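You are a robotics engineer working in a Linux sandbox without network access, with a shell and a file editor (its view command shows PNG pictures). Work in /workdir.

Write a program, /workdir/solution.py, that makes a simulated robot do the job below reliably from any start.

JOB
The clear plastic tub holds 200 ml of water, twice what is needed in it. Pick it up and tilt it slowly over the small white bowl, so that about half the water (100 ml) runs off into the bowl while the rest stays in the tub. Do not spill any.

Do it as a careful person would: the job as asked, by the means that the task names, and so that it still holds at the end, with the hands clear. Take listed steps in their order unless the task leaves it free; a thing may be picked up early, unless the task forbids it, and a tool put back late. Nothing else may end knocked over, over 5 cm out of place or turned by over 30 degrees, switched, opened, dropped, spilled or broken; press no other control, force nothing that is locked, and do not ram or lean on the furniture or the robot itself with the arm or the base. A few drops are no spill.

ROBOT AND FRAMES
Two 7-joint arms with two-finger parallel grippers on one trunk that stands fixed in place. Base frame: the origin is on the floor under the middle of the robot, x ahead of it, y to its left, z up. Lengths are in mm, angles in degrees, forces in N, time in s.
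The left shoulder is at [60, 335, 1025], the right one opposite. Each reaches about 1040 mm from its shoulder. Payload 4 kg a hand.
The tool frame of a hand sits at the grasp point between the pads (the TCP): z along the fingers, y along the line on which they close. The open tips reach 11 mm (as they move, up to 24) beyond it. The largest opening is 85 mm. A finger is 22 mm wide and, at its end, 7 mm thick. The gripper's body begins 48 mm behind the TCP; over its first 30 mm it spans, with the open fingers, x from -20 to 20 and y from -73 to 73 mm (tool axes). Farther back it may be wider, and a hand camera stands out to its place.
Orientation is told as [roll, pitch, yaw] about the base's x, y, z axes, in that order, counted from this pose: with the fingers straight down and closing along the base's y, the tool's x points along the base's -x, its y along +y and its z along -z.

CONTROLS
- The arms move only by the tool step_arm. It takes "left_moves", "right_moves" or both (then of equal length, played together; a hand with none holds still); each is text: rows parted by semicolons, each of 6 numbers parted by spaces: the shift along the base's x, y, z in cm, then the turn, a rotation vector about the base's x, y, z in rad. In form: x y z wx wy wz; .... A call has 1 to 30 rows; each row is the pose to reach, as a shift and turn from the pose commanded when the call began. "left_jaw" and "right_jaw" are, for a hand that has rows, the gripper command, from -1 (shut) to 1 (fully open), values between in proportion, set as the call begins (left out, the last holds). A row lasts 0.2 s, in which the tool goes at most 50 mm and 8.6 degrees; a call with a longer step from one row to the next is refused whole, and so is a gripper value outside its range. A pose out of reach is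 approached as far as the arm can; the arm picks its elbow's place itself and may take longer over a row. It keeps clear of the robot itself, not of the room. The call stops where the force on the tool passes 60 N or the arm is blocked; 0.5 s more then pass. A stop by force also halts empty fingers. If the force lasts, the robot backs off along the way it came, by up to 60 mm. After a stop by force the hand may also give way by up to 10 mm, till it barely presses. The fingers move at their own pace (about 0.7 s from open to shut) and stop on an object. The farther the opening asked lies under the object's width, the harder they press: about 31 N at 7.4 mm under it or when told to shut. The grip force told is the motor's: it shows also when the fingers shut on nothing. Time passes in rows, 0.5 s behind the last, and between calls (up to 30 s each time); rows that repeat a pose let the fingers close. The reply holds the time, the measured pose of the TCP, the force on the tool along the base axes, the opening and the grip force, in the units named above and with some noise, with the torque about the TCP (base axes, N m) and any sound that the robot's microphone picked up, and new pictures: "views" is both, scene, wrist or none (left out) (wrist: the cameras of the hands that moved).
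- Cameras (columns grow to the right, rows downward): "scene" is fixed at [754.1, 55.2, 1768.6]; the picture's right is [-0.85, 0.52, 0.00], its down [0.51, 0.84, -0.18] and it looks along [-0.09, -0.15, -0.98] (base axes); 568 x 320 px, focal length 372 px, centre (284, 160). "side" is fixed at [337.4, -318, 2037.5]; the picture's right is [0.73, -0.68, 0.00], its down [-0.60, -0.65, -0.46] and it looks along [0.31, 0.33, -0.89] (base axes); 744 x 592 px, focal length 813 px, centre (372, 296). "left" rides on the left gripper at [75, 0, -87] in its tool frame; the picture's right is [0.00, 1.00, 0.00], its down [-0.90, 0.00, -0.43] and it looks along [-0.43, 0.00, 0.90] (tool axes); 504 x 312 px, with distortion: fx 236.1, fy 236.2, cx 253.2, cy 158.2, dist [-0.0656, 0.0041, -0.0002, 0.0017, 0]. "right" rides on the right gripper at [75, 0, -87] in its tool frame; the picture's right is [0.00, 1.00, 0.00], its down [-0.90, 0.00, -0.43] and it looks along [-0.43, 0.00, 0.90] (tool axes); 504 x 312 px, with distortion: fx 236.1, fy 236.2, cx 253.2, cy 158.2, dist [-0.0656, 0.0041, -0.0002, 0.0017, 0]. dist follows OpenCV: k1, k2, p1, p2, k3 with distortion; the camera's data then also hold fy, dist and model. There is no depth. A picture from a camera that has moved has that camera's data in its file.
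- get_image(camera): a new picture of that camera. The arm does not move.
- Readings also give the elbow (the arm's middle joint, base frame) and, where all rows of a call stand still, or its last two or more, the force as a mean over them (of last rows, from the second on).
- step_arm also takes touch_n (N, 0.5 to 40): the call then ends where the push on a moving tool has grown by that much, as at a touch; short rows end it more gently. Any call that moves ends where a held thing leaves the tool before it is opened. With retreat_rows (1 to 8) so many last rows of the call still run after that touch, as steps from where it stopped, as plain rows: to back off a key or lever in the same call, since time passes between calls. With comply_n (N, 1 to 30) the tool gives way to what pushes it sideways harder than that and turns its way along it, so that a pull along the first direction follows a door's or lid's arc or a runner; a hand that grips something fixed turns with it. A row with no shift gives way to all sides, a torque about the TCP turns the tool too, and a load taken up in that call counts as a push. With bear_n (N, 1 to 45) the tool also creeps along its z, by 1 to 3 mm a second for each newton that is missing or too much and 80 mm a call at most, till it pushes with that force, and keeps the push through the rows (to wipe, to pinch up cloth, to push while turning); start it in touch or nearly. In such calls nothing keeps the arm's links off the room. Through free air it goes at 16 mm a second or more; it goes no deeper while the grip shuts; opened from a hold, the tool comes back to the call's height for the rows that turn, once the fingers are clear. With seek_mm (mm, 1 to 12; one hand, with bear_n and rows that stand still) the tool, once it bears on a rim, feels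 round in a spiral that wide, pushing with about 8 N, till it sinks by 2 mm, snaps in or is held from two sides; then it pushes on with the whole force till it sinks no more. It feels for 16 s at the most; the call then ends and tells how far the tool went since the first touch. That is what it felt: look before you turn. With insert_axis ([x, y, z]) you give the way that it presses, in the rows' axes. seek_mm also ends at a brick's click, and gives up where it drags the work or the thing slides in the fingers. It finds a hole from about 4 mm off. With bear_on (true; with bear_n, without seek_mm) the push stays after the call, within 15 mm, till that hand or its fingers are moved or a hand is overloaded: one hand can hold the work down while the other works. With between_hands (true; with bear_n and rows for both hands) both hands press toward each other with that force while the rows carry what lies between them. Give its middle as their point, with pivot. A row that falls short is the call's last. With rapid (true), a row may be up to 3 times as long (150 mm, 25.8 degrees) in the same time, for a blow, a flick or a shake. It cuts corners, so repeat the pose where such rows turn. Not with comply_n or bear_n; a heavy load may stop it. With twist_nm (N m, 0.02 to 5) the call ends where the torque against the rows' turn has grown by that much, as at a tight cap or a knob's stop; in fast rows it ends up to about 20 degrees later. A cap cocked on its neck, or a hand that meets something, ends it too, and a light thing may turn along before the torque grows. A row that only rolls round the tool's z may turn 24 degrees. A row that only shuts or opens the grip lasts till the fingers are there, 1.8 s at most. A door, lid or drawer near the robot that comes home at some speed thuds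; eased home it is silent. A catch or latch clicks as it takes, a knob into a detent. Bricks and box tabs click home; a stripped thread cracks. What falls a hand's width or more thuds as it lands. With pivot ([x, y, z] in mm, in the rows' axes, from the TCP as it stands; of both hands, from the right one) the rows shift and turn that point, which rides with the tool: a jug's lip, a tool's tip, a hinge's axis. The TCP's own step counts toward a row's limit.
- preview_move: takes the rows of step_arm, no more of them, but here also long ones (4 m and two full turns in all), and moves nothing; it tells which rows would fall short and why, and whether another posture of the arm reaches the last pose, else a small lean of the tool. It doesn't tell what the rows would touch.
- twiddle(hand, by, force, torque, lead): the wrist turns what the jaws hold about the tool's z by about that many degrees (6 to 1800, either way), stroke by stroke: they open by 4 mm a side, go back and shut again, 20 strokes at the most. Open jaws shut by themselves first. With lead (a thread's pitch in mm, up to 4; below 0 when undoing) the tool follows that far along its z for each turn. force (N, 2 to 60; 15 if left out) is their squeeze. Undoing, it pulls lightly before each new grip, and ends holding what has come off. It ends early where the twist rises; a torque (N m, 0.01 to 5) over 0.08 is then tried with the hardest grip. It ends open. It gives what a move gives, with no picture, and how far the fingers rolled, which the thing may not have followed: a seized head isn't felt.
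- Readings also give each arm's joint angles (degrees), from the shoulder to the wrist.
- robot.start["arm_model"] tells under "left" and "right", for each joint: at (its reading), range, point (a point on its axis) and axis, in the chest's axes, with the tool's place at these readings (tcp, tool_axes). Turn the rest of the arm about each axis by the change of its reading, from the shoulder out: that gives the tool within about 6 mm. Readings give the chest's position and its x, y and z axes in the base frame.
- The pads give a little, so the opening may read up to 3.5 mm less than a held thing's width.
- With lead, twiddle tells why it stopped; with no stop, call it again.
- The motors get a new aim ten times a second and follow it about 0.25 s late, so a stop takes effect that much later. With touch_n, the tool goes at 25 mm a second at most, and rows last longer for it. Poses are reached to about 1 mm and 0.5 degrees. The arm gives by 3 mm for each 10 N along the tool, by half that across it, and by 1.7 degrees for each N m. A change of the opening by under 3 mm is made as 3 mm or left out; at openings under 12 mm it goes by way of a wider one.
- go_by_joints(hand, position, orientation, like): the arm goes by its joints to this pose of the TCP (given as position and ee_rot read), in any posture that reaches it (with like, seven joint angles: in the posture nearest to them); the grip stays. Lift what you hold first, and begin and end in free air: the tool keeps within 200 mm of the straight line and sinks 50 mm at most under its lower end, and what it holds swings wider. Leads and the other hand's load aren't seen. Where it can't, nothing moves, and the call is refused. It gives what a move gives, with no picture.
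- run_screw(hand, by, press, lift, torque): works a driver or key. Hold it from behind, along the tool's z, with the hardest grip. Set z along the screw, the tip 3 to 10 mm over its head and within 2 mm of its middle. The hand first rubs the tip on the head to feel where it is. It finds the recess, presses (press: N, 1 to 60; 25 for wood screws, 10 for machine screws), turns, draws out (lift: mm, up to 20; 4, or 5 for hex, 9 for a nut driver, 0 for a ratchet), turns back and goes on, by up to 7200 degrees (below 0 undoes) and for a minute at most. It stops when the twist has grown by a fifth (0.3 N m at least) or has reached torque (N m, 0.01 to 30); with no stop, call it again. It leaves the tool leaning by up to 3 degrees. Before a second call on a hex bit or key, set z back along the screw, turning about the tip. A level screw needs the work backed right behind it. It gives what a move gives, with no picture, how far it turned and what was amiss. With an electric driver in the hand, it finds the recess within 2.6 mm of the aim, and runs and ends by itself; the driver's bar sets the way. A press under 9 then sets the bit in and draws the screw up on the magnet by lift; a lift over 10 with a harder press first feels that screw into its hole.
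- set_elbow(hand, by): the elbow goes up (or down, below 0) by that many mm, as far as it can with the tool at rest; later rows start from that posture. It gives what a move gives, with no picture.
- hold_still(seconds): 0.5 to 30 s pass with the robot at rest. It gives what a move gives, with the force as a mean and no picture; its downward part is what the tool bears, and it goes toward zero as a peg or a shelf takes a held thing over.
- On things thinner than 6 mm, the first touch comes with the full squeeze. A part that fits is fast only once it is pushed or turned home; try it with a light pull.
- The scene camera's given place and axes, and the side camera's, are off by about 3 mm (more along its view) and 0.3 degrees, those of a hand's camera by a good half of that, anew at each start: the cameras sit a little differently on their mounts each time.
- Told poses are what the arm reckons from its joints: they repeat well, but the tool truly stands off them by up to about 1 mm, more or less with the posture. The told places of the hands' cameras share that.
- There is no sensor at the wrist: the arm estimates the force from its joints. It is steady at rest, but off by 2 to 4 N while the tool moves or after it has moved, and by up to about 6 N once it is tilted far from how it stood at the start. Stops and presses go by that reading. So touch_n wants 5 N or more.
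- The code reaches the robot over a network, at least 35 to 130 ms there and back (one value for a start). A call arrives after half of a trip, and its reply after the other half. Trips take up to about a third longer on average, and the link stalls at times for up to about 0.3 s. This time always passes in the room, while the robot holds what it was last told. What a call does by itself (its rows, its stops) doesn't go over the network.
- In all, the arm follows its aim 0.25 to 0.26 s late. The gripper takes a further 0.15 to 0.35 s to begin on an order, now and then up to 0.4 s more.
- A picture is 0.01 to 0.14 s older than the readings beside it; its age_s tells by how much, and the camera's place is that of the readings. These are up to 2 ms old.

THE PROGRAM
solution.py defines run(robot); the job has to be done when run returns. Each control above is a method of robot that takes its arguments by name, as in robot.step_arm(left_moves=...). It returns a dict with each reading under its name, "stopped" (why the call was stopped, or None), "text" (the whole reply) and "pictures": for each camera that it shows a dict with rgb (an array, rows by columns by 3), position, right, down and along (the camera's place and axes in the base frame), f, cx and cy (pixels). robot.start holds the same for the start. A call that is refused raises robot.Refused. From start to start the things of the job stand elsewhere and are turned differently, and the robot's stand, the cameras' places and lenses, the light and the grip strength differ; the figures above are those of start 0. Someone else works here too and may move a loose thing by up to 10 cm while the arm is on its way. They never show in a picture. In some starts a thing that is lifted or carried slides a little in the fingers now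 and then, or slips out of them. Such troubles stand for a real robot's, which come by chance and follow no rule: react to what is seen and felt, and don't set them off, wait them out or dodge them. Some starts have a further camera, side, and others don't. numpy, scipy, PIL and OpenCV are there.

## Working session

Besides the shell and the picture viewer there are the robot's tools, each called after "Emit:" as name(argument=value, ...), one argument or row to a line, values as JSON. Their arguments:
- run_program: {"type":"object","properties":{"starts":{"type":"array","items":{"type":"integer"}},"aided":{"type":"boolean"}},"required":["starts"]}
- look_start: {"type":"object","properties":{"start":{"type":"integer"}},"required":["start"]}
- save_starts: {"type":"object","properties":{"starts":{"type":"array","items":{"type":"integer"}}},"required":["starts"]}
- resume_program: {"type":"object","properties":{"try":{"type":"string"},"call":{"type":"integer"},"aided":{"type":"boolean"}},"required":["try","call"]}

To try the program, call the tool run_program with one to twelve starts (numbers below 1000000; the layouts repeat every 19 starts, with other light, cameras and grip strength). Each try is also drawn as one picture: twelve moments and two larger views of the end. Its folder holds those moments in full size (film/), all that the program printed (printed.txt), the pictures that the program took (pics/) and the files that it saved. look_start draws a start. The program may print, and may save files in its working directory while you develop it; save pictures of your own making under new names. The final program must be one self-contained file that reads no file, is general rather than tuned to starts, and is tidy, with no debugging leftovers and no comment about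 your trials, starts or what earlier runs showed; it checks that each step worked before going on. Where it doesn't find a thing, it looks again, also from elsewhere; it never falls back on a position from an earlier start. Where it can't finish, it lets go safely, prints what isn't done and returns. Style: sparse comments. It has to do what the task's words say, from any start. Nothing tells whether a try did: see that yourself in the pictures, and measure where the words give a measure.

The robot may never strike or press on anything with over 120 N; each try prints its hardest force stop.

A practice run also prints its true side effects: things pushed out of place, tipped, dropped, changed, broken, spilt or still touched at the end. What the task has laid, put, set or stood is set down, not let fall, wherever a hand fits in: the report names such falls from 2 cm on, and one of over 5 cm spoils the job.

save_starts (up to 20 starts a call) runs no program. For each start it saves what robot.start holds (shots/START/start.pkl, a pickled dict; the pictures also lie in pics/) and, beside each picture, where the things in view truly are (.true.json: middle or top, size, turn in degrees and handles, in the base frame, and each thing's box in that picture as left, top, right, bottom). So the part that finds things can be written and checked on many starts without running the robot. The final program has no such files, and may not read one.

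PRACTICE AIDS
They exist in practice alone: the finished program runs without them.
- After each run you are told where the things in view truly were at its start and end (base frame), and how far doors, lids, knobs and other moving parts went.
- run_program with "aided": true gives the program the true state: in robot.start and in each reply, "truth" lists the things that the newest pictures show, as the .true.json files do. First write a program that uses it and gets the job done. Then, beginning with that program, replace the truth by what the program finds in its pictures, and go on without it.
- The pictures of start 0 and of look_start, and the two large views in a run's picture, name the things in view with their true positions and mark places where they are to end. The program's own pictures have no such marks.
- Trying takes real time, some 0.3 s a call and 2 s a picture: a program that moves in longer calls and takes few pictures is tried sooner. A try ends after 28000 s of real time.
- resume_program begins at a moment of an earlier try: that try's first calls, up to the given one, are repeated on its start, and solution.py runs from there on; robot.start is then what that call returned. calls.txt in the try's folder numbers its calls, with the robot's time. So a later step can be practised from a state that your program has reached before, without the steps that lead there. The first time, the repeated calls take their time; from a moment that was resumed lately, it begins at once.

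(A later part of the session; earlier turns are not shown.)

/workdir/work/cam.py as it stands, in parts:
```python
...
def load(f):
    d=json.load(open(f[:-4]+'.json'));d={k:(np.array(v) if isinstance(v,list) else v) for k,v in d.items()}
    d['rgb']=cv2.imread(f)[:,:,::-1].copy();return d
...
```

Emit:
run_program(
  starts=[19,20,21,22,23,24,25,26,27,28,29,30],
  aided=true,
)

```text
start 19: the program ran to its end; ended at 20 s after 14 calls; force stops 0; side effects: none; picture: runs/006_start19/film.png
truly, at the start (base frame, mm): food tub middle [861.0, 96.0, 867.0], turned -121.0 degrees; small bowl middle [809.0, -137.0, 821.0], turned -180.0 degrees
truly, at the end (base frame, mm): food tub middle [861.0, 96.0, 867.0], turned -121.0 degrees; small bowl middle [809.0, -137.0, 821.0], turned -180.0 degrees; cup peg middle [942.0, 98.0, 886.0], turned -90.0 degrees; flask cap middle [1030.0, 53.0, 849.0], turned -90.0 degrees; vacuum flask middle [1023.0, 109.0, 967.0], turned 153.0 degrees; top sink drawer middle [914.0, -20.0, 666.0], slid to 0.0 (shut 0.0, open 340.0); dish rack middle [1070.0, -18.0, 903.0], turned -90.0 degrees; drip tray middle [1060.0, -20.0, 817.0], turned -90.0 degrees; deep plate middle [1061.0, -95.0, 941.0], turned -86.0 degrees; deep plate middle [1100.0, -94.0, 943.0], turned -87.0 degrees; right burner knob middle [754.0, 261.0, 625.0], turned to 0.0 degrees (shut 0.0, open 150.0); bottle brush middle [1151.0, 142.0, 914.0], turned -22.0 degrees; drip tray spout middle [1052.0, -210.0, 805.0], turned to -0.0 degrees (shut -30.0, open 30.0)
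truly, parts that move: top sink drawer slides from 0 (shut) to 340 (open) mm: 0 at the start, 0 to 0 on the way, 0 at the end; right burner knob turns from 0 (shut) to 150 (open) degrees: 0 at the start, 0 to 0 on the way, 0 at the end; drip tray spout turns from -30 (shut) to 30 (open) degrees: -0 at the start, -0 to -0 on the way, -0 at the end

start 20: the program ran to its end; ended at 19 s after 14 calls; force stops 0; side effects: none; picture: runs/006_start20/film.png
truly, at the start (base frame, mm): food tub middle [879.0, 89.0, 867.0], turned 173.0 degrees; small bowl middle [888.0, -36.0, 821.0], turned 98.0 degrees
truly, at the end (base frame, mm): food tub middle [879.0, 89.0, 867.0], turned 173.0 degrees; small bowl middle [888.0, -36.0, 821.0], turned 98.0 degrees; cup peg middle [992.0, 198.0, 886.0], turned -90.0 degrees; top sink drawer middle [964.0, 80.0, 666.0], slid to 0.0 (shut 0.0, open 340.0); flask cap middle [1080.0, 153.0, 849.0], turned -90.0 degrees; vacuum flask middle [1073.0, 209.0, 967.0], turned 153.0 degrees; dish rack middle [1120.0, 82.0, 903.0], turned -90.0 degrees; drip tray middle [1110.0, 80.0, 817.0], turned -90.0 degrees; deep plate middle [1111.0, 5.0, 941.0], turned -86.0 degrees; deep plate middle [1150.0, 6.0, 943.0], turned -87.0 degrees; right burner knob middle [804.0, 361.0, 625.0], turned to 0.0 degrees (shut 0.0, open 150.0); drip tray spout middle [1102.0, -110.0, 805.0], turned to -0.0 degrees (shut -30.0, open 30.0); bottle brush middle [1201.0, 242.0, 914.0], turned -22.0 degrees; heater spout middle [1170.0, -217.0, 940.0], turned to 0.0 degrees (shut 0.0, open 16.0)
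truly, parts that move: drip tray spout turns from -30 (shut) to 30 (open) degrees: -0 at the start, -0 to -0 on the way, -0 at the end; heater spout turns from 0 (shut) to 16 (open) degrees: 0 at the start, 0 to 0 on the way, 0 at the end; top sink drawer slides from 0 (shut) to 340 (open) mm: 0 at the start, 0 to 0 on the way, 0 at the end; right burner knob turns from 0 (shut) to 150 (open) degrees: 0 at the start, 0 to 0 on the way, 0 at the end

start 21: the program ran to its end; ended at 18 s after 14 calls; force stops 0; side effects: none; picture: runs/006_start21/film.png
truly, at the start (base frame, mm): food tub middle [810.0, 78.0, 867.0], turned -131.0 degrees; small bowl middle [832.0, -84.0, 821.0], turned -92.0 degrees
truly, at the end (base frame, mm): food tub middle [810.0, 78.0, 867.0], turned -131.0 degrees; small bowl middle [832.0, -84.0, 821.0], turned -92.0 degrees; cup peg middle [942.0, 148.0, 886.0], turned -90.0 degrees; top sink drawer middle [914.0, 30.0, 666.0], slid to 0.0 (shut 0.0, open 340.0); flask cap middle [1030.0, 103.0, 849.0], turned -90.0 degrees; dish rack middle [1070.0, 32.0, 903.0], turned -90.0 degrees; deep plate middle [1061.0, -45.0, 941.0], turned -86.0 degrees; drip tray middle [1060.0, 30.0, 817.0], turned -90.0 degrees; vacuum flask middle [1023.0, 159.0, 967.0], turned 153.0 degrees; deep plate middle [1100.0, -44.0, 943.0], turned -87.0 degrees; drip tray spout middle [1052.0, -160.0, 805.0], turned to -0.0 degrees (shut -30.0, open 30.0); right burner knob middle [754.0, 311.0, 625.0], turned to 0.0 degrees (shut 0.0, open 150.0); bottle brush middle [1151.0, 192.0, 914.0], turned -22.0 degrees; heater spout middle [1120.0, -267.0, 940.0], turned to 0.0 degrees (shut 0.0, open 16.0)
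truly, parts that move: drip tray spout turns from -30 (shut) to 30 (open) degrees: -0 at the start, -0 to -0 on the way, -0 at the end; heater spout turns from 0 (shut) to 16 (open) degrees: 0 at the start, 0 to 0 on the way, 0 at the end; top sink drawer slides from 0 (shut) to 340 (open) mm: 0 at the start, 0 to 0 on the way, 0 at the end; right burner knob turns from 0 (shut) to 150 (open) degrees: 0 at the start, 0 to 0 on the way, 0 at the end

start 22: the program ran to its end; ended at 19 s after 14 calls; force stops 0; side effects: none; picture: runs/006_start22/film.png
truly, at the start (base frame, mm): food tub middle [782.0, 56.0, 867.0], turned 80.0 degrees; small bowl middle [841.0, -90.0, 821.0], turned -175.0 degrees
truly, at the end (base frame, mm): food tub middle [782.0, 56.0, 867.0], turned 80.0 degrees; small bowl middle [841.0, -90.0, 821.0], turned -175.0 degrees; cup peg middle [942.0, 148.0, 886.0], turned -90.0 degrees; top sink drawer middle [914.0, 30.0, 666.0], slid to 0.0 (shut 0.0, open 340.0); flask cap middle [1030.0, 103.0, 849.0], turned -90.0 degrees; deep plate middle [1061.0, -45.0, 941.0], turned -86.0 degrees; dish rack middle [1070.0, 32.0, 903.0], turned -90.0 degrees; drip tray middle [1060.0, 30.0, 817.0], turned -90.0 degrees; vacuum flask middle [1023.0, 159.0, 967.0], turned 153.0 degrees; drip tray spout middle [1052.0, -160.0, 805.0], turned to -0.0 degrees (shut -30.0, open 30.0); deep plate middle [1100.0, -44.0, 943.0], turned -87.0 degrees; right burner knob middle [754.0, 311.0, 625.0], turned to 0.0 degrees (shut 0.0, open 150.0); heater spout middle [1120.0, -267.0, 940.0], turned to 0.0 degrees (shut 0.0, open 16.0)
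truly, parts that move: drip tray spout turns from -30 (shut) to 30 (open) degrees: -0 at the start, -0 to -0 on the way, -0 at the end; heater spout turns from 0 (shut) to 16 (open) degrees: 0 at the start, 0 to 0 on the way, 0 at the end; top sink drawer slides from 0 (shut) to 340 (open) mm: 0 at the start, 0 to 0 on the way, 0 at the end; right burner knob turns from 0 (shut) to 150 (open) degrees: 0 at the start, 0 to 0 on the way, 0 at the end

start 23: the program ran to its end; ended at 19 s after 14 calls; force stops 0; side effects: none; picture: runs/006_start23/film.png
truly, at the start (base frame, mm): food tub middle [888.0, 163.0, 867.0], turned -180.0 degrees; small bowl middle [853.0, 10.0, 821.0], turned -164.0 degrees
truly, at the end (base frame, mm): food tub middle [888.0, 163.0, 867.0], turned -180.0 degrees; small bowl middle [853.0, 10.0, 821.0], turned -164.0 degrees; cup peg middle [992.0, 148.0, 886.0], turned -90.0 degrees; flask cap middle [1080.0, 103.0, 849.0], turned -90.0 degrees; vacuum flask middle [1073.0, 159.0, 967.0], turned 153.0 degrees; right burner knob middle [804.0, 311.0, 625.0], turned to 0.0 degrees (shut 0.0, open 150.0); top sink drawer middle [964.0, 30.0, 666.0], slid to 0.0 (shut 0.0, open 340.0); dish rack middle [1120.0, 32.0, 903.0], turned -90.0 degrees; drip tray middle [1110.0, 30.0, 817.0], turned -90.0 degrees; deep plate middle [1111.0, -45.0, 941.0], turned -86.0 degrees; bottle brush middle [1201.0, 192.0, 914.0], turned -22.0 degrees; deep plate middle [1150.0, -44.0, 943.0], turned -87.0 degrees; drip tray spout middle [1102.0, -160.0, 805.0], turned to -0.0 degrees (shut -30.0, open 30.0)
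truly, parts that move: drip tray spout turns from -30 (shut) to 30 (open) degrees: -0 at the start, -0 to -0 on the way, -0 at the end; right burner knob turns from 0 (shut) to 150 (open) degrees: 0 at the start, 0 to 0 on the way, 0 at the end; top sink drawer slides from 0 (shut) to 340 (open) mm: 0 at the start, 0 to 0 on the way, 0 at the end

start 24: the program ran to its end; ended at 19 s after 14 calls; force stops 0; side effects: none; picture: runs/006_start24/film.png
truly, at the start (base frame, mm): food tub middle [846.0, 63.0, 867.0], turned 20.0 degrees; small bowl middle [855.0, -90.0, 821.0], turned -108.0 degrees
truly, at the end (base frame, mm): food tub middle [846.0, 63.0, 867.0], turned 20.0 degrees; small bowl middle [855.0, -90.0, 821.0], turned -108.0 degrees; cup peg middle [992.0, 148.0, 886.0], turned -90.0 degrees; top sink drawer middle [964.0, 30.0, 666.0], slid to 0.0 (shut 0.0, open 340.0); flask cap middle [1080.0, 103.0, 849.0], turned -90.0 degrees; vacuum flask middle [1073.0, 160.0, 967.0], turned 153.0 degrees; dish rack middle [1120.0, 32.0, 903.0], turned -90.0 degrees; drip tray middle [1110.0, 31.0, 817.0], turned -90.0 degrees; deep plate middle [1111.0, -45.0, 941.0], turned -86.0 degrees; right burner knob middle [804.0, 312.0, 625.0], turned to 0.0 degrees (shut 0.0, open 150.0); deep plate middle [1150.0, -44.0, 943.0], turned -87.0 degrees; drip tray spout middle [1102.0, -159.0, 805.0], turned to -0.0 degrees (shut -30.0, open 30.0); bottle brush middle [1201.0, 192.0, 914.0], turned -22.0 degrees
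truly, parts that move: top sink drawer slides from 0 (shut) to 340 (open) mm: 0 at the start, 0 to 0 on the way, 0 at the end; right burner knob turns from 0 (shut) to 150 (open) degrees: 0 at the start, 0 to 0 on the way, 0 at the end; drip tray spout turns from -30 (shut) to 30 (open) degrees: -0 at the start, -0 to -0 on the way, -0 at the end

start 25: the program ran to its end; ended at 20 s after 14 calls; force stops 0; side effects: none; picture: runs/006_start25/film.png
truly, at the start (base frame, mm): food tub middle [872.0, 68.0, 867.0], turned 83.0 degrees; small bowl middle [942.0, -93.0, 821.0], turned -5.0 degrees
truly, at the end (base frame, mm): food tub middle [872.0, 68.0, 867.0], turned 83.0 degrees; small bowl middle [942.0, -93.0, 821.0], turned -5.0 degrees; cup peg middle [1042.0, 148.0, 886.0], turned -90.0 degrees; top sink drawer middle [1014.0, 30.0, 666.0], slid to 0.0 (shut 0.0, open 340.0); flask cap middle [1130.0, 103.0, 849.0], turned -90.0 degrees; deep plate middle [1161.0, -45.0, 941.0], turned -86.0 degrees; dish rack middle [1170.0, 32.0, 903.0], turned -90.0 degrees; drip tray middle [1160.0, 31.0, 817.0], turned -90.0 degrees; vacuum flask middle [1123.0, 160.0, 967.0], turned 153.0 degrees; right burner knob middle [854.0, 312.0, 625.0], turned to 0.0 degrees (shut 0.0, open 150.0); deep plate middle [1200.0, -44.0, 943.0], turned -87.0 degrees; drip tray spout middle [1152.0, -159.0, 805.0], turned to -0.0 degrees (shut -30.0, open 30.0); heater spout middle [1220.0, -267.0, 940.0], turned to 0.0 degrees (shut 0.0, open 16.0)
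truly, parts that move: drip tray spout turns from -30 (shut) to 30 (open) degrees: -0 at the start, -0 to -0 on the way, -0 at the end; heater spout turns from 0 (shut) to 16 (open) degrees: 0 at the start, 0 to 0 on the way, 0 at the end; top sink drawer slides from 0 (shut) to 340 (open) mm: 0 at the start, 0 to 0 on the way, 0 at the end; right burner knob turns from 0 (shut) to 150 (open) degrees: 0 at the start, 0 to 0 on the way, 0 at the end

start 26: the program ran to its end; ended at 19 s after 14 calls; force stops 0; side effects: none; picture: runs/006_start26/film.png
truly, at the start (base frame, mm): food tub middle [847.0, 104.0, 867.0], turned -31.0 degrees; small bowl middle [819.0, -63.0, 821.0], turned 53.0 degrees
truly, at the end (base frame, mm): food tub middle [847.0, 104.0, 867.0], turned -31.0 degrees; small bowl middle [819.0, -63.0, 821.0], turned 53.0 degrees; cup peg middle [942.0, 148.0, 886.0], turned -90.0 degrees; flask cap middle [1030.0, 103.0, 849.0], turned -90.0 degrees; vacuum flask middle [1023.0, 159.0, 967.0], turned 153.0 degrees; top sink drawer middle [914.0, 30.0, 666.0], slid to 0.0 (shut 0.0, open 340.0); dish rack middle [1070.0, 32.0, 903.0], turned -90.0 degrees; right burner knob middle [754.0, 311.0, 625.0], turned to 0.0 degrees (shut 0.0, open 150.0); drip tray middle [1060.0, 30.0, 817.0], turned -90.0 degrees; deep plate middle [1061.0, -45.0, 941.0], turned -86.0 degrees; bottle brush middle [1151.0, 192.0, 914.0], turned -22.0 degrees; deep plate middle [1100.0, -44.0, 943.0], turned -87.0 degrees; drip tray spout middle [1052.0, -160.0, 805.0], turned to -0.0 degrees (shut -30.0, open 30.0)
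truly, parts that move: drip tray spout turns from -30 (shut) to 30 (open) degrees: -0 at the start, -0 to -0 on the way, -0 at the end; top sink drawer slides from 0 (shut) to 340 (open) mm: 0 at the start, 0 to 0 on the way, 0 at the end; right burner knob turns from 0 (shut) to 150 (open) degrees: 0 at the start, 0 to 0 on the way, 0 at the end

start 27: the program ran to its end; ended at 19 s after 14 calls; force stops 0; side effects: none; picture: runs/006_start27/film.png
truly, at the start (base frame, mm): food tub middle [908.0, 158.0, 867.0], turned 38.0 degrees; small bowl middle [918.0, -38.0, 821.0], turned -108.0 degrees
truly, at the end (base frame, mm): food tub middle [908.0, 158.0, 867.0], turned 38.0 degrees; small bowl middle [918.0, -38.0, 821.0], turned -108.0 degrees; cup peg middle [1042.0, 198.0, 886.0], turned -90.0 degrees; top sink drawer middle [1014.0, 80.0, 666.0], slid to 0.0 (shut 0.0, open 340.0); flask cap middle [1130.0, 153.0, 849.0], turned -90.0 degrees; vacuum flask middle [1123.0, 209.0, 967.0], turned 153.0 degrees; dish rack middle [1170.0, 82.0, 903.0], turned -90.0 degrees; drip tray middle [1160.0, 80.0, 817.0], turned -90.0 degrees; deep plate middle [1161.0, 5.0, 941.0], turned -86.0 degrees; right burner knob middle [854.0, 361.0, 625.0], turned to 0.0 degrees (shut 0.0, open 150.0); deep plate middle [1200.0, 6.0, 943.0], turned -87.0 degrees; drip tray spout middle [1152.0, -110.0, 805.0], turned to -0.0 degrees (shut -30.0, open 30.0); bottle brush middle [1251.0, 242.0, 914.0], turned -22.0 degrees
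truly, parts that move: drip tray spout turns from -30 (shut) to 30 (open) degrees: -0 at the start, -0 to -0 on the way, -0 at the end; top sink drawer slides from 0 (shut) to 340 (open) mm: 0 at the start, 0 to 0 on the way, 0 at the end; right burner knob turns from 0 (shut) to 150 (open) degrees: 0 at the start, 0 to 0 on the way, 0 at the end

start 28: the program ran to its end; ended at 19 s after 14 calls; force stops 0; side effects: none; picture: runs/006_start28/film.png
truly, at the start (base frame, mm): food tub middle [920.0, 141.0, 867.0], turned -108.0 degrees; small bowl middle [867.0, -78.0, 821.0], turned 122.0 degrees
truly, at the end (base frame, mm): food tub middle [920.0, 141.0, 867.0], turned -108.0 degrees; small bowl middle [867.0, -78.0, 821.0], turned 122.0 degrees; cup peg middle [992.0, 148.0, 886.0], turned -90.0 degrees; flask cap middle [1080.0, 103.0, 849.0], turned -90.0 degrees; vacuum flask middle [1073.0, 159.0, 967.0], turned 153.0 degrees; top sink drawer middle [964.0, 30.0, 666.0], slid to 0.0 (shut 0.0, open 340.0); dish rack middle [1120.0, 32.0, 903.0], turned -90.0 degrees; drip tray middle [1110.0, 30.0, 817.0], turned -90.0 degrees; deep plate middle [1111.0, -45.0, 941.0], turned -86.0 degrees; deep plate middle [1150.0, -44.0, 943.0], turned -87.0 degrees; right burner knob middle [804.0, 311.0, 625.0], turned to 0.0 degrees (shut 0.0, open 150.0); bottle brush middle [1201.0, 192.0, 914.0], turned -22.0 degrees; drip tray spout middle [1102.0, -160.0, 805.0], turned to -0.0 degrees (shut -30.0, open 30.0)
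truly, parts that move: drip tray spout turns from -30 (shut) to 30 (open) degrees: -0 at the start, -0 to -0 on the way, -0 at the end; top sink drawer slides from 0 (shut) to 340 (open) mm: 0 at the start, 0 to 0 on the way, 0 at the end; right burner knob turns from 0 (shut) to 150 (open) degrees: 0 at the start, 0 to 0 on the way, 0 at the end

start 29: the program ran to its end; ended at 18 s after 14 calls; force stops 0; side effects: none; picture: runs/006_start29/film.png
truly, at the start (base frame, mm): food tub middle [841.0, 128.0, 867.0], turned 96.0 degrees; small bowl middle [904.0, -27.0, 821.0], turned 173.0 degrees
truly, at the end (base frame, mm): food tub middle [841.0, 128.0, 867.0], turned 96.0 degrees; small bowl middle [904.0, -27.0, 821.0], turned 173.0 degrees; cup peg middle [992.0, 148.0, 886.0], turned -90.0 degrees; right burner knob middle [804.0, 311.0, 625.0], turned to 0.0 degrees (shut 0.0, open 150.0); vacuum flask middle [1073.0, 159.0, 967.0], turned 153.0 degrees; flask cap middle [1080.0, 103.0, 849.0], turned -90.0 degrees; top sink drawer middle [964.0, 30.0, 666.0], slid to 0.0 (shut 0.0, open 340.0); dish rack middle [1120.0, 32.0, 903.0], turned -90.0 degrees; drip tray middle [1110.0, 30.0, 817.0], turned -90.0 degrees; deep plate middle [1111.0, -45.0, 941.0], turned -86.0 degrees; drip tray spout middle [1102.0, -160.0, 805.0], turned to -0.0 degrees (shut -30.0, open 30.0); bottle brush middle [1201.0, 192.0, 914.0], turned -22.0 degrees; deep plate middle [1150.0, -44.0, 943.0], turned -87.0 degrees; heater spout middle [1170.0, -267.0, 940.0], turned to 0.0 degrees (shut 0.0, open 16.0); frying pan middle [913.0, 576.0, 791.0], turned -170.0 degrees
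truly, parts that move: drip tray spout turns from -30 (shut) to 30 (open) degrees: -0 at the start, -0 to -0 on the way, -0 at the end; heater spout turns from 0 (shut) to 16 (open) degrees: 0 at the start, 0 to 0 on the way, 0 at the end; top sink drawer slides from 0 (shut) to 340 (open) mm: 0 at the start, 0 to 0 on the way, 0 at the end; right burner knob turns from 0 (shut) to 150 (open) degrees: 0 at the start, 0 to 0 on the way, 0 at the end

start 30: the program ran to its end; ended at 21 s after 14 calls; force stops 0; side effects: none; picture: runs/006_start30/film.png
truly, at the start (base frame, mm): food tub middle [912.0, 154.0, 867.0], turned 172.0 degrees; small bowl middle [885.0, -71.0, 821.0], turned -129.0 degrees
truly, at the end (base frame, mm): food tub middle [912.0, 154.0, 867.0], turned 172.0 degrees; small bowl middle [885.0, -71.0, 821.0], turned -129.0 degrees; cup peg middle [992.0, 148.0, 886.0], turned -90.0 degrees; flask cap middle [1080.0, 103.0, 849.0], turned -90.0 degrees; vacuum flask middle [1073.0, 159.0, 967.0], turned 153.0 degrees; top sink drawer middle [964.0, 30.0, 666.0], slid to 0.0 (shut 0.0, open 340.0); right burner knob middle [804.0, 311.0, 625.0], turned to 0.0 degrees (shut 0.0, open 150.0); dish rack middle [1120.0, 32.0, 903.0], turned -90.0 degrees; drip tray middle [1110.0, 30.0, 817.0], turned -90.0 degrees; deep plate middle [1111.0, -45.0, 941.0], turned -86.0 degrees; bottle brush middle [1201.0, 192.0, 914.0], turned -22.0 degrees; deep plate middle [1150.0, -44.0, 943.0], turned -87.0 degrees; drip tray spout middle [1102.0, -160.0, 805.0], turned to -0.0 degrees (shut -30.0, open 30.0); heater spout middle [1170.0, -267.0, 940.0], turned to 0.0 degrees (shut 0.0, open 16.0); frying pan middle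 [913.0, 576.0, 791.0], turned -170.0 degrees
truly, parts that move: drip tray spout turns from -30 (shut) to 30 (open) degrees: -0 at the start, -0 to -0 on the way, -0 at the end; heater spout turns from 0 (shut) to 16 (open) degrees: 0 at the start, 0 to 0 on the way, 0 at the end; top sink drawer slides from 0 (shut) to 340 (open) mm: 0 at the start, 0 to 0 on the way, 0 at the end; right burner knob turns from 0 (shut) to 150 (open) degrees: 0 at the start, 0 to 0 on the way, 0 at the end
```

```bash
cd /workdir
python3 - <<'E'
import pickle,cv2,numpy as np
r=[]
for s in(19,28,27):
    D=pickle.load(open(f'runs/006_start{s}/data.pkl','rb'))
    r.append(np.hstack([D[k]['rgb'] for k in('survey','obs','top','near')]))
cv2.imwrite('work/t.png',np.vstack(r)[:,:,::-1])
r=[]
for s in range(19,31):
    D=pickle.load(open(f'runs/006_start{s}/data.pkl','rb'))
    r.append(cv2.resize(D['pre']['rgb'][95:225,205:305],None,fx=3.2,fy=3.2,interpolation=cv2.INTER_CUBIC))
cv2.imwrite('work/t2.png',np.vstack([np.hstack(r[:6]),np.hstack(r[6:])])[:,:,::-1])
E
```

```text
(no output)
```

View /workdir/work/t.png

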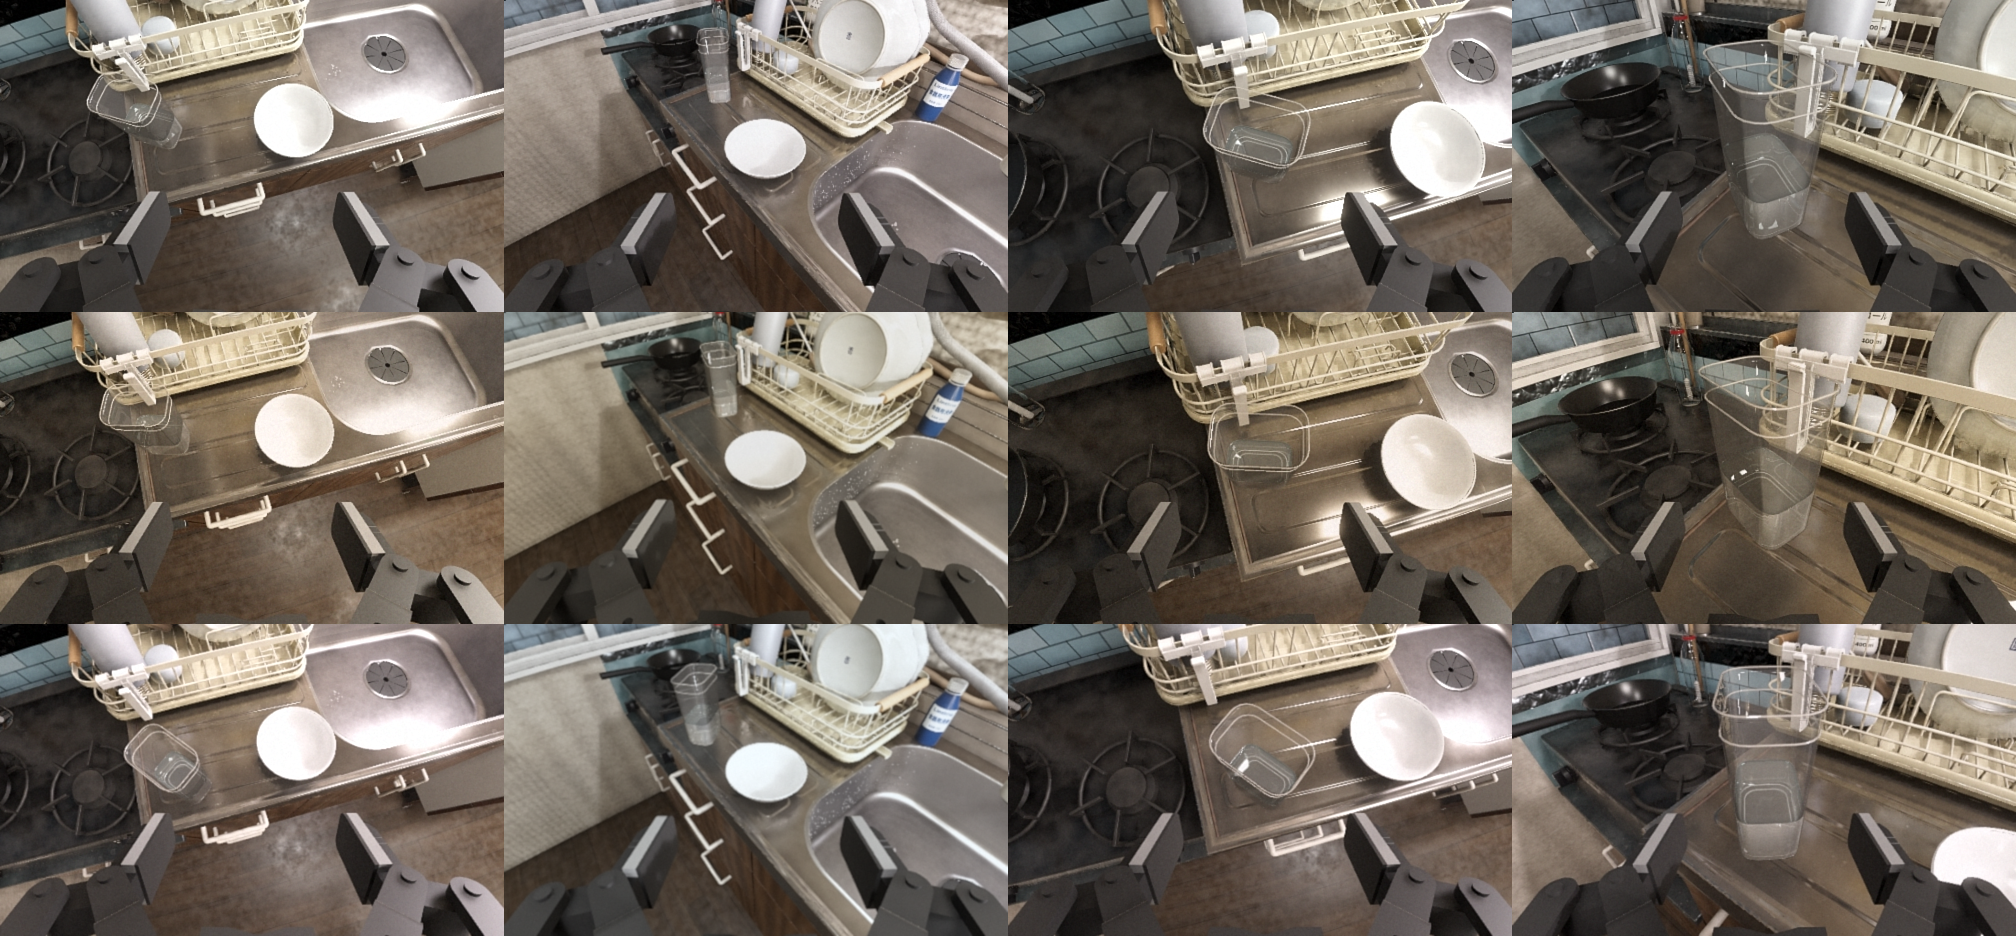

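View /workdir/work/t2.png

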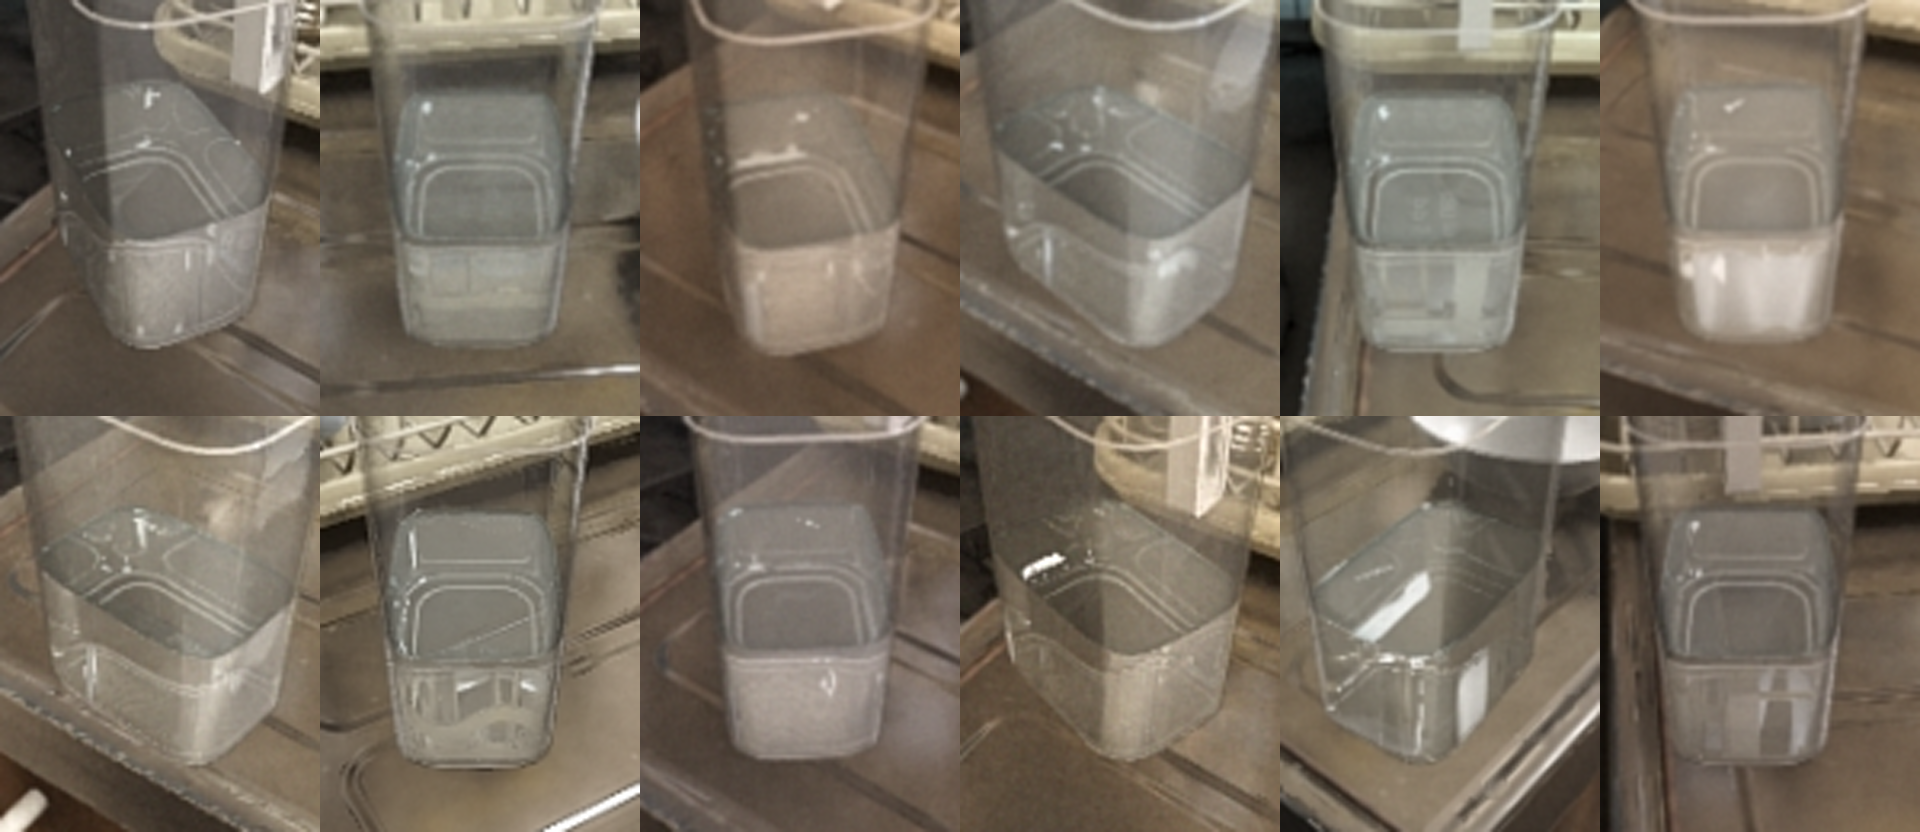

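```bash
cd /workdir; cat > work/part1.py <<'E'
"""Pour half of the water from the clear tub into the white bowl.

The left arm does the job; the right hand's camera watches the bowl.
Lengths are in mm, angles in degrees, volumes in ml.
"""
from dataclasses import dataclass

import cv2
import numpy as np
from scipy.ndimage import gaussian_filter1d, maximum_filter1d
from scipy.spatial.transform import Rotation

TUB_HEIGHT = 134.6
TUB_LINES = ((TUB_HEIGHT, 44.7, 30.6, 17.5), (117.6, 43.5, 29.4, 17.4))  # height, half length, half width, corner
BOWL_RADIUS, BOWL_HEIGHT = 66.0, 41.0
UP = np.array([0.0, 0.0, 1.0])


# ---------------------------------------------------------------- geometry

def turn(axis, degrees):
    return Rotation.from_rotvec(np.radians(degrees) * np.asarray(axis, float)).as_matrix()


def spin(yaw):
    return turn(UP, yaw)


def pose(position=(0, 0, 0), axes=np.eye(3)):
    frame = np.eye(4)
    frame[:3, :3], frame[:3, 3] = axes, position
    return frame


def shifted(frame, by):
    return pose(by) @ frame


def apply(frame, points):
    return points @ frame[:3, :3].T + frame[:3, 3]


def yaw_of(frame):
    return np.degrees(np.arctan2(frame[1, 0], frame[0, 0]))


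def gap(a, b):
    """Distance and angle between two frames."""
    angle = Rotation.from_matrix(a[:3, :3].T @ b[:3, :3]).magnitude()
    return np.linalg.norm(a[:3, 3] - b[:3, 3]), np.degrees(angle)


def outline(z, a, b, r, n=64):
    """Evenly spaced points, counter-clockwise, on a rounded rectangle."""
    t = np.radians(np.arange(0.5, 361))
    x = np.sign(np.cos(t)) * (a - r) + r * np.cos(t)
    y = np.sign(np.sin(t)) * (b - r) + r * np.sin(t)
    s = np.r_[0, np.cumsum(np.hypot(np.diff(x), np.diff(y)))]
    at = np.linspace(0, s[-1], n, endpoint=False)
    return np.c_[np.interp(at, s, x), np.interp(at, s, y), np.full(n, z)]


def grid(*ranges):
    return np.stack(np.meshgrid(*ranges, indexing="ij"), -1).reshape(-1, len(ranges))


# ---------------------------------------------------------------- seeing

def lookup(image, uv):
    uv = np.ascontiguousarray(uv, np.float32)
    return cv2.remap(image, uv, None, cv2.INTER_LINEAR, borderMode=cv2.BORDER_CONSTANT)


class View:
    """A picture with its camera, and its thin bright lines and its edges sorted by direction."""

    def __init__(self, picture):
        self.cam = picture
        self.place = np.asarray(picture["position"], np.float32)
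        self.axes = np.array([picture[k] for k in ("right", "down", "along")], np.float32).T
        self.rgb = np.asarray(picture["rgb"], np.float32)
        self.white = self.rgb.min(2)
        self.white /= np.percentile(self.white, 99.5) + 1
        self.maps = {}

    def project(self, points):
        local = (np.asarray(points, np.float32) - self.place) @ self.axes
        depth = np.maximum(local[..., 2], 1)
        x, y = local[..., 0] / depth, local[..., 1] / depth
        if "dist" in self.cam:
            k1, k2, p1, p2, k3 = map(float, self.cam["dist"])
            r = np.minimum(x * x + y * y, 3)
            g = 1 + r * (k1 + r * (k2 + r * k3))
            x, y = x * g + 2 * p1 * x * y + p2 * (r + 2 * x * x), y * g + 2 * p2 * x * y + p1 * (r + 2 * y * y)
        f = float(self.cam["f"])
        return np.stack([self.cam["cx"] - 0.5 + f * x, self.cam["cy"] - 0.5 + float(self.cam.get("fy", f)) * y], -1)

    def pixels_per_mm(self, point):
        return self.cam["f"] / np.linalg.norm(point - self.place)

    def _layers(self, kind):
        grey = cv2.GaussianBlur(self.white, (0, 0), 0.7)

        def moved(image, angle, by):
            move = np.float32([[1, 0, -by * np.cos(angle)], [0, 1, -by * np.sin(angle)]])
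            return cv2.warpAffine(image, move, image.shape[::-1], borderMode=cv2.BORDER_REPLICATE)

        for along in np.arange(16) * np.pi / 8:
            smooth = (grey + moved(grey, along, 1.5) + moved(grey, along, -1.5)) / 3
            inward = along - np.pi / 2
            if kind == "line":
                rise = sum(np.maximum(smooth - np.maximum(moved(smooth, inward, w), moved(smooth, inward, -w)), 0)
                           for w in (2, 4))
                yield rise / (rise + 0.12)
            else:
                rise = np.maximum(moved(smooth, inward, 1) - moved(smooth, inward, -1), 0)
                yield rise / (rise + 0.2)

    def match(self, kind, curves, slack):
        """Mean response along closed curves (hypotheses x points x 3), within slack pixels."""
        if (kind, 0) not in self.maps:
            self.maps[kind, 0] = np.vstack(list(self._layers(kind)))
        if (kind, slack) not in self.maps:
            disc = cv2.getStructuringElement(cv2.MORPH_ELLIPSE, (2 * slack - 1,) * 2)
            self.maps[kind, slack] = cv2.GaussianBlur(cv2.dilate(self.maps[kind, 0], disc), (0, 0), 0.4 + 0.5 * slack)
        uv = self.project(curves)
        step = np.roll(uv, -1, 1) - np.roll(uv, 1, 1)
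        layer = np.round(np.arctan2(step[..., 1], step[..., 0]) * (8 / np.pi)) % 16
        height, width = self.white.shape
        seen = (uv.min(-1) > 1) & (uv[..., 0] < width - 2) & (uv[..., 1] < height - 2)
        uv[..., 1] += layer * height
        return (lookup(self.maps[kind, slack], uv) * seen).mean(1)


def in_parts(score, guesses):
    return np.concatenate([score(guesses[i:i + 8000]) for i in range(0, len(guesses), 8000)])


def climb(score, guess, spread, rounds=8, crowd=500):
    """Cross-entropy search for the nearest high score."""
    random = np.random.default_rng(0)
    best = mean = np.asarray(guess, float)
    cover = np.diag(np.square(spread, dtype=float))
    for _ in range(rounds):
        tries = np.vstack([best, random.multivariate_normal(mean, cover, crowd)])
        elite = tries[np.argsort(-score(tries))[:crowd // 12]]
        best, mean = elite[0], elite.mean(0)
        cover = 0.25 * cover + 0.9 * np.cov(elite.T)
    return best


def peaks(guesses, scores, apart, count):
    scores, found = scores.copy(), []
    for _ in range(count):
        found.append(guesses[np.argmax(scores)])
        scores[np.linalg.norm(guesses[:, :2] - found[-1][:2], axis=1) < apart] = -np.inf
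    return found


def slack_for(view, point, mm):
    return int(np.clip(round(mm * view.pixels_per_mm(point)), 1, 12)) if mm else 0


def bowl_score(views, middles, mm, near):
    """How well a white disc with its rim at each of these middles fits the views."""
    rim = outline(0, BOWL_RADIUS, BOWL_RADIUS, BOWL_RADIUS, 24 if mm > 3 else 72)
    inside = np.vstack([outline(-3, r, r, r, 8) for r in (25, 52)])
    total = 0
    for view in views:
        edge = view.match("edge", middles[:, None] + rim, slack_for(view, near, mm))
        white = np.sort(lookup(view.white, view.project(middles[:, None] + inside)), 1)[:, 2]
        total = total + edge * np.clip((white - 0.3) / 0.3, 0, 1)
    return total / len(views)


def fit_bowl(views, guess, free_height):
    for mm in (3, 0):
        spread = (mm + 1) * np.array([1, 1, 1.5 if free_height else 1e-6])
        guess = climb(lambda m: bowl_score(views, m, mm, guess), guess, spread, 6, 300)
    return guess, bowl_score(views, guess[None], 0, guess)[0]


def search_bowl(views, xs, ys, zs):
    """The middle of the bowl's rim and its score."""
    guesses = grid(xs, ys, zs)
    scores = in_parts(lambda m: bowl_score(views, m, 7, guesses.mean(0)), guesses)
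    return max((fit_bowl(views, g, len(zs) > 1) for g in peaks(guesses, scores, 30, 3)), key=lambda f: f[1])


def tub_score(views, base, moves, mm, points=64):
    """How well the rim and the ledge fit, with the tub moved from base by each shift and turn (its own axes)."""
    pivot = UP * TUB_HEIGHT
    axes = (base[:3, :3] @ Rotation.from_rotvec(np.radians(moves[:, 3:])).as_matrix()).astype(np.float32)
    middles = apply(base, moves[:, :3] + pivot).astype(np.float32)
    total = 0
    for line in TUB_LINES:
        curves = (outline(*line, points) - pivot).astype(np.float32) @ axes.transpose(0, 2, 1) + middles[:, None]
        for view in views:
            total = total + view.match("line", curves, slack_for(view, apply(base, pivot), mm))
    return total / (2 * len(views))


def moved_tub(base, move):
    pivot = UP * TUB_HEIGHT
    return base @ pose(pivot + move[:3], Rotation.from_rotvec(np.radians(move[3:])).as_matrix()) @ pose(-pivot)


def fit_tub(views, tub, spread):
    """Refines the tub's frame (origin under its foot, x along its length); spread is per unit of slack."""
    for mm in (2.5, 1, 0):
        move = climb(lambda m: tub_score(views, tub, m, mm), np.zeros(6), np.multiply(spread, mm + 0.4) + 1e-6)
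        tub = moved_tub(tub, move)
    return tub, tub_score(views, tub, np.zeros((1, 6)), 0, 160)[0]


def search_tub(views, around, reach):
    """The frame of the upright tub within reach of a point on the counter, and its score."""
    base = pose(around)
    steps = np.arange(-reach, reach + 1, 5.0)
    moves = grid(steps, steps, [0], [0], [0], np.arange(-90, 90, 10))
    moves = moves[np.hypot(moves[:, 0], moves[:, 1]) <= reach]
    scores = in_parts(lambda m: tub_score(views, base, m, 3, 24) - 0.7 * tub_score(views, base, m, 9, 24), moves)
    fits = [fit_tub(views, moved_tub(base, m), (1, 1, 0, 0, 0, 2)) for m in peaks(moves, scores, 12, 5)]
    return max(fits, key=lambda f: f[1])
E
cat > work/t1.py <<'E'
import sys,pickle,time;sys.path.insert(0,'work')
from part1 import *
np.set_printoptions(precision=1,suppress=True)
for s in range(19,31):
    D=pickle.load(open(f'runs/006_start{s}/data.pkl','rb'))
    T=D['survey']['truth'];b=np.array(T['small bowl']['centre'])+[0,0,20];c=np.array(T['food tub']['centre'])-[0,0,67];y=T['food tub']['yaw']
    V={k:View(v) for k,v in D.items()}
    t=time.time()
    m,sc=search_bowl([V['survey'],V['obs']],np.arange(600,1101,8.),np.arange(-450,451,8.),np.arange(760,921,16.))
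    t1=time.time()
    m2,sc2=search_bowl([V['scene']],np.arange(600,1101,8.),np.arange(-450,451,8.),[m[2]])
    tub,st=search_tub([V['survey']],m-UP*BOWL_HEIGHT,330)
    e=lambda tub:np.r_[tub[:3,3]-c,(yaw_of(tub)-y+90)%180-90]
    t2=time.time()
    tb,s2=fit_tub([V['top'],V['survey']],tub,(1,1,1,0,0,2))
    tc,s3=fit_tub([V['pre'],V['top']],tb,(1,1,1,0,0,2))
    print(s,m-b,'%.2f'%sc,m2-b,'%.2f |'%sc2,e(tub),'%.2f'%st,e(tb),'%.2f'%s2,e(tc),'%.2f'%s3,np.array([100*tub_score([V[k]],tc,np.zeros((1,6)),0)[0] for k in('pre','near','obs2')]),'%.1f %.1f'%(t1-t,t2-t1))
E
python3 work/t1.py
```

```text
19 [ 0.8  0.  -1.6] 0.57 [-7.7 -0.4 -1.6] 0.69 | [-171.2 -469.4   -1.6   34.5] 0.11 [-167.6 -479.5  -28.6   32.4] 0.06 [-167.6 -479.5  -28.6   32.4] 0.00 [0.  0.  0.3] 0.8 3.2
20 [-1.7 -3.3  1.1] 0.56 [-0.7  0.1  1.1] 0.69 | [-133.6 -333.9    1.1  -82. ] 0.15 [-132.  -350.3  -17.2  -82.1] 0.08 [-132.  -350.3  -17.2  -82.1] 0.00 [0. 0. 0.] 0.7 3.4
21 [-2.7 -1.7 -2. ] 0.59 [ 0.8 -7.3 -2. ] 0.65 | [-116.4 -375.7   -2.    42.1] 0.13 [-113.6 -396.9  -27.3   41.9] 0.08 [-113.6 -396.9  -27.3   41.9] 0.00 [0.  0.  0.2] 0.7 3.2
22 [ 0.4 -1.2  1.5] 0.59 [1.3 3.7 1.5] 0.58 | [ -84.6 -357.3    1.5   11. ] 0.14 [ -82.4 -371.2  -25.4   10.9] 0.08 [ -82.4 -371.2  -25.4   10.9] 0.00 [0.  0.  0.5] 0.7 3.2
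23 [-1.   0.5 -1.9] 0.60 [ 3.1  0.1 -1.9] 0.69 | [ 106.4 -358.4   -1.9   89.5] 0.10 [ 115.4 -335.2  -11.7   88. ] 0.08 [ 123.1 -327.8  -20.    88.1] 0.07 [6.  1.7 3.5] 0.7 3.2
24 [-0.7 -0.4  0.3] 0.60 [ 0.7 -3.7  0.3] 0.58 | [ 152.  -330.5    0.3   69.7] 0.10 [ 163.7 -343.3  -13.    70.3] 0.05 [ 150.1 -341.9  -37.5  -82.3] 0.00 [0.  0.  0.9] 0.7 3.2
25 [-1.5 -1.4  3.3] 0.62 [ 3.4 -4.8  3.3] 0.63 | [ -58.6 -435.2    3.3  -73.2] 0.04 [ -54.4 -446.6  -23.3  -73.4] 0.04 [ -54.4 -446.6  -23.3  -73.4] 0.00 [0. 0. 0.] 0.7 3.2
26 [-0.2  0.  -1.8] 0.60 [ 0.  -0.6 -1.8] 0.57 | [ -97.8 -364.1   -1.8  -58.6] 0.21 [ -97.2 -375.5   -6.5  -58.3] 0.11 [ -78.3 -380.5   -9.1  -65.1] 0.04 [7.9 0.  1.8] 0.7 3.2
27 [-0.3 -1.5  1.9] 0.61 [ 5.  -4.6  1.9] 0.65 | [ 196.3 -231.3    1.9  -25.7] 0.06 [ 190.3 -225.8    6.   -34.1] 0.03 [ 200.9 -216.4    2.3   -0.5] 0.01 [1.8 0.  5.8] 0.7 3.3
28 [ 1.3 -0.1  1.1] 0.61 [-5.5 -0.4  1.1] 0.69 | [  99.5 -415.     1.1  -69.9] 0.07 [ 110.7 -428.   -12.3  -71.1] 0.03 [ 112.7 -414.3  -27.2  -18.2] 0.01 [0.  0.  6.5] 0.8 3.2
29 [ 0.9  1.5 -1.8] 0.60 [ 4.3 -0.8 -1.8] 0.62 | [ -87.3 -350.8   -1.8   -5.5] 0.18 [ -85.7 -372.7  -26.    -5.1] 0.09 [ -86.7 -345.1  -23.3    4.5] 0.08 [17.1  5.1  2.5] 0.7 3.3
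30 [ 2.6 -0.4 -0.2] 0.57 [ 5.2 -4.4 -0.2] 0.56 | [-180.9 -449.7   -0.2    7.5] 0.08 [-180.9 -433.6    0.3    7.9] 0.05 [-180.9 -433.6    0.3    7.9] 0.00 [0.  0.  2.4] 0.7 3.2
```

```bash
cd /workdir; cat > work/t2.py <<'E'
import sys,pickle,time;sys.path.insert(0,'work')
from part1 import *
np.set_printoptions(precision=2,suppress=True)
for s in (19,25,28):
    D=pickle.load(open(f'runs/006_start{s}/data.pkl','rb'))
    T=D['survey']['truth'];b=np.array(T['small bowl']['centre'])+[0,0,20];c=np.array(T['food tub']['centre'])-[0,0,67];y=T['food tub']['yaw']
    V={k:View(v) for k,v in D.items()}
    tub=pose(c,spin(y))
    print(s,{k:np.array([tub_score([V[k]],tub,np.zeros((1,6)),mm)[0] for mm in(0,1,3,9)]) for k in V})
v=V['survey']
cv2.imwrite('work/t.png',np.hstack([v.maps['line',0].reshape(16,312,504).max(0),V['top'].maps['line',0].reshape(16,312,504).max(0),V['pre'].maps['line',0].reshape(16,312,504).max(0)])*255)
E
python3 work/t2.py
```

```text
19 {'survey': array([0.16, 0.17, 0.31, 0.63], dtype=float32), 'obs': array([0.23, 0.17, 0.17, 0.41], dtype=float32), 'scene': array([0.15, 0.15, 0.15, 0.46], dtype=float32), 'side': array([0.17, 0.15, 0.33, 0.63], dtype=float32), 'top': array([0.21, 0.22, 0.52, 0.71], dtype=float32), 'pre': array([0.09, 0.12, 0.39, 0.67], dtype=float32), 'near': array([0.08, 0.19, 0.51, 0.71], dtype=float32), 'obs2': array([0.21, 0.16, 0.16, 0.39], dtype=float32)}
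25 {'survey': array([0.26, 0.24, 0.41, 0.67], dtype=float32), 'obs': array([0.25, 0.22, 0.33, 0.53], dtype=float32), 'scene': array([0.28, 0.24, 0.24, 0.35], dtype=float32), 'side': array([0.2 , 0.22, 0.41, 0.67], dtype=float32), 'top': array([0.32, 0.28, 0.57, 0.73], dtype=float32), 'pre': array([0.17, 0.17, 0.41, 0.68], dtype=float32), 'near': array([0.22, 0.33, 0.59, 0.72], dtype=float32), 'obs2': array([0.26, 0.23, 0.34, 0.53], dtype=float32)}
28 {'survey': array([0.23, 0.21, 0.37, 0.64], dtype=float32), 'obs': array([0.23, 0.18, 0.18, 0.44], dtype=float32), 'scene': array([0.13, 0.16, 0.16, 0.54], dtype=float32), 'side': array([0.32, 0.28, 0.46, 0.68], dtype=float32), 'top': array([0.2 , 0.18, 0.48, 0.71], dtype=float32), 'pre': array([0.26, 0.21, 0.4 , 0.62], dtype=float32), 'near': array([0.27, 0.36, 0.56, 0.69], dtype=float32), 'obs2': array([0.21, 0.17, 0.17, 0.43], dtype=float32)}[ WARN:0@3.478] global loadsave.cpp:1063 imwrite_ Unsupported depth image for selected encoder is fallbacked to CV_8U.
```

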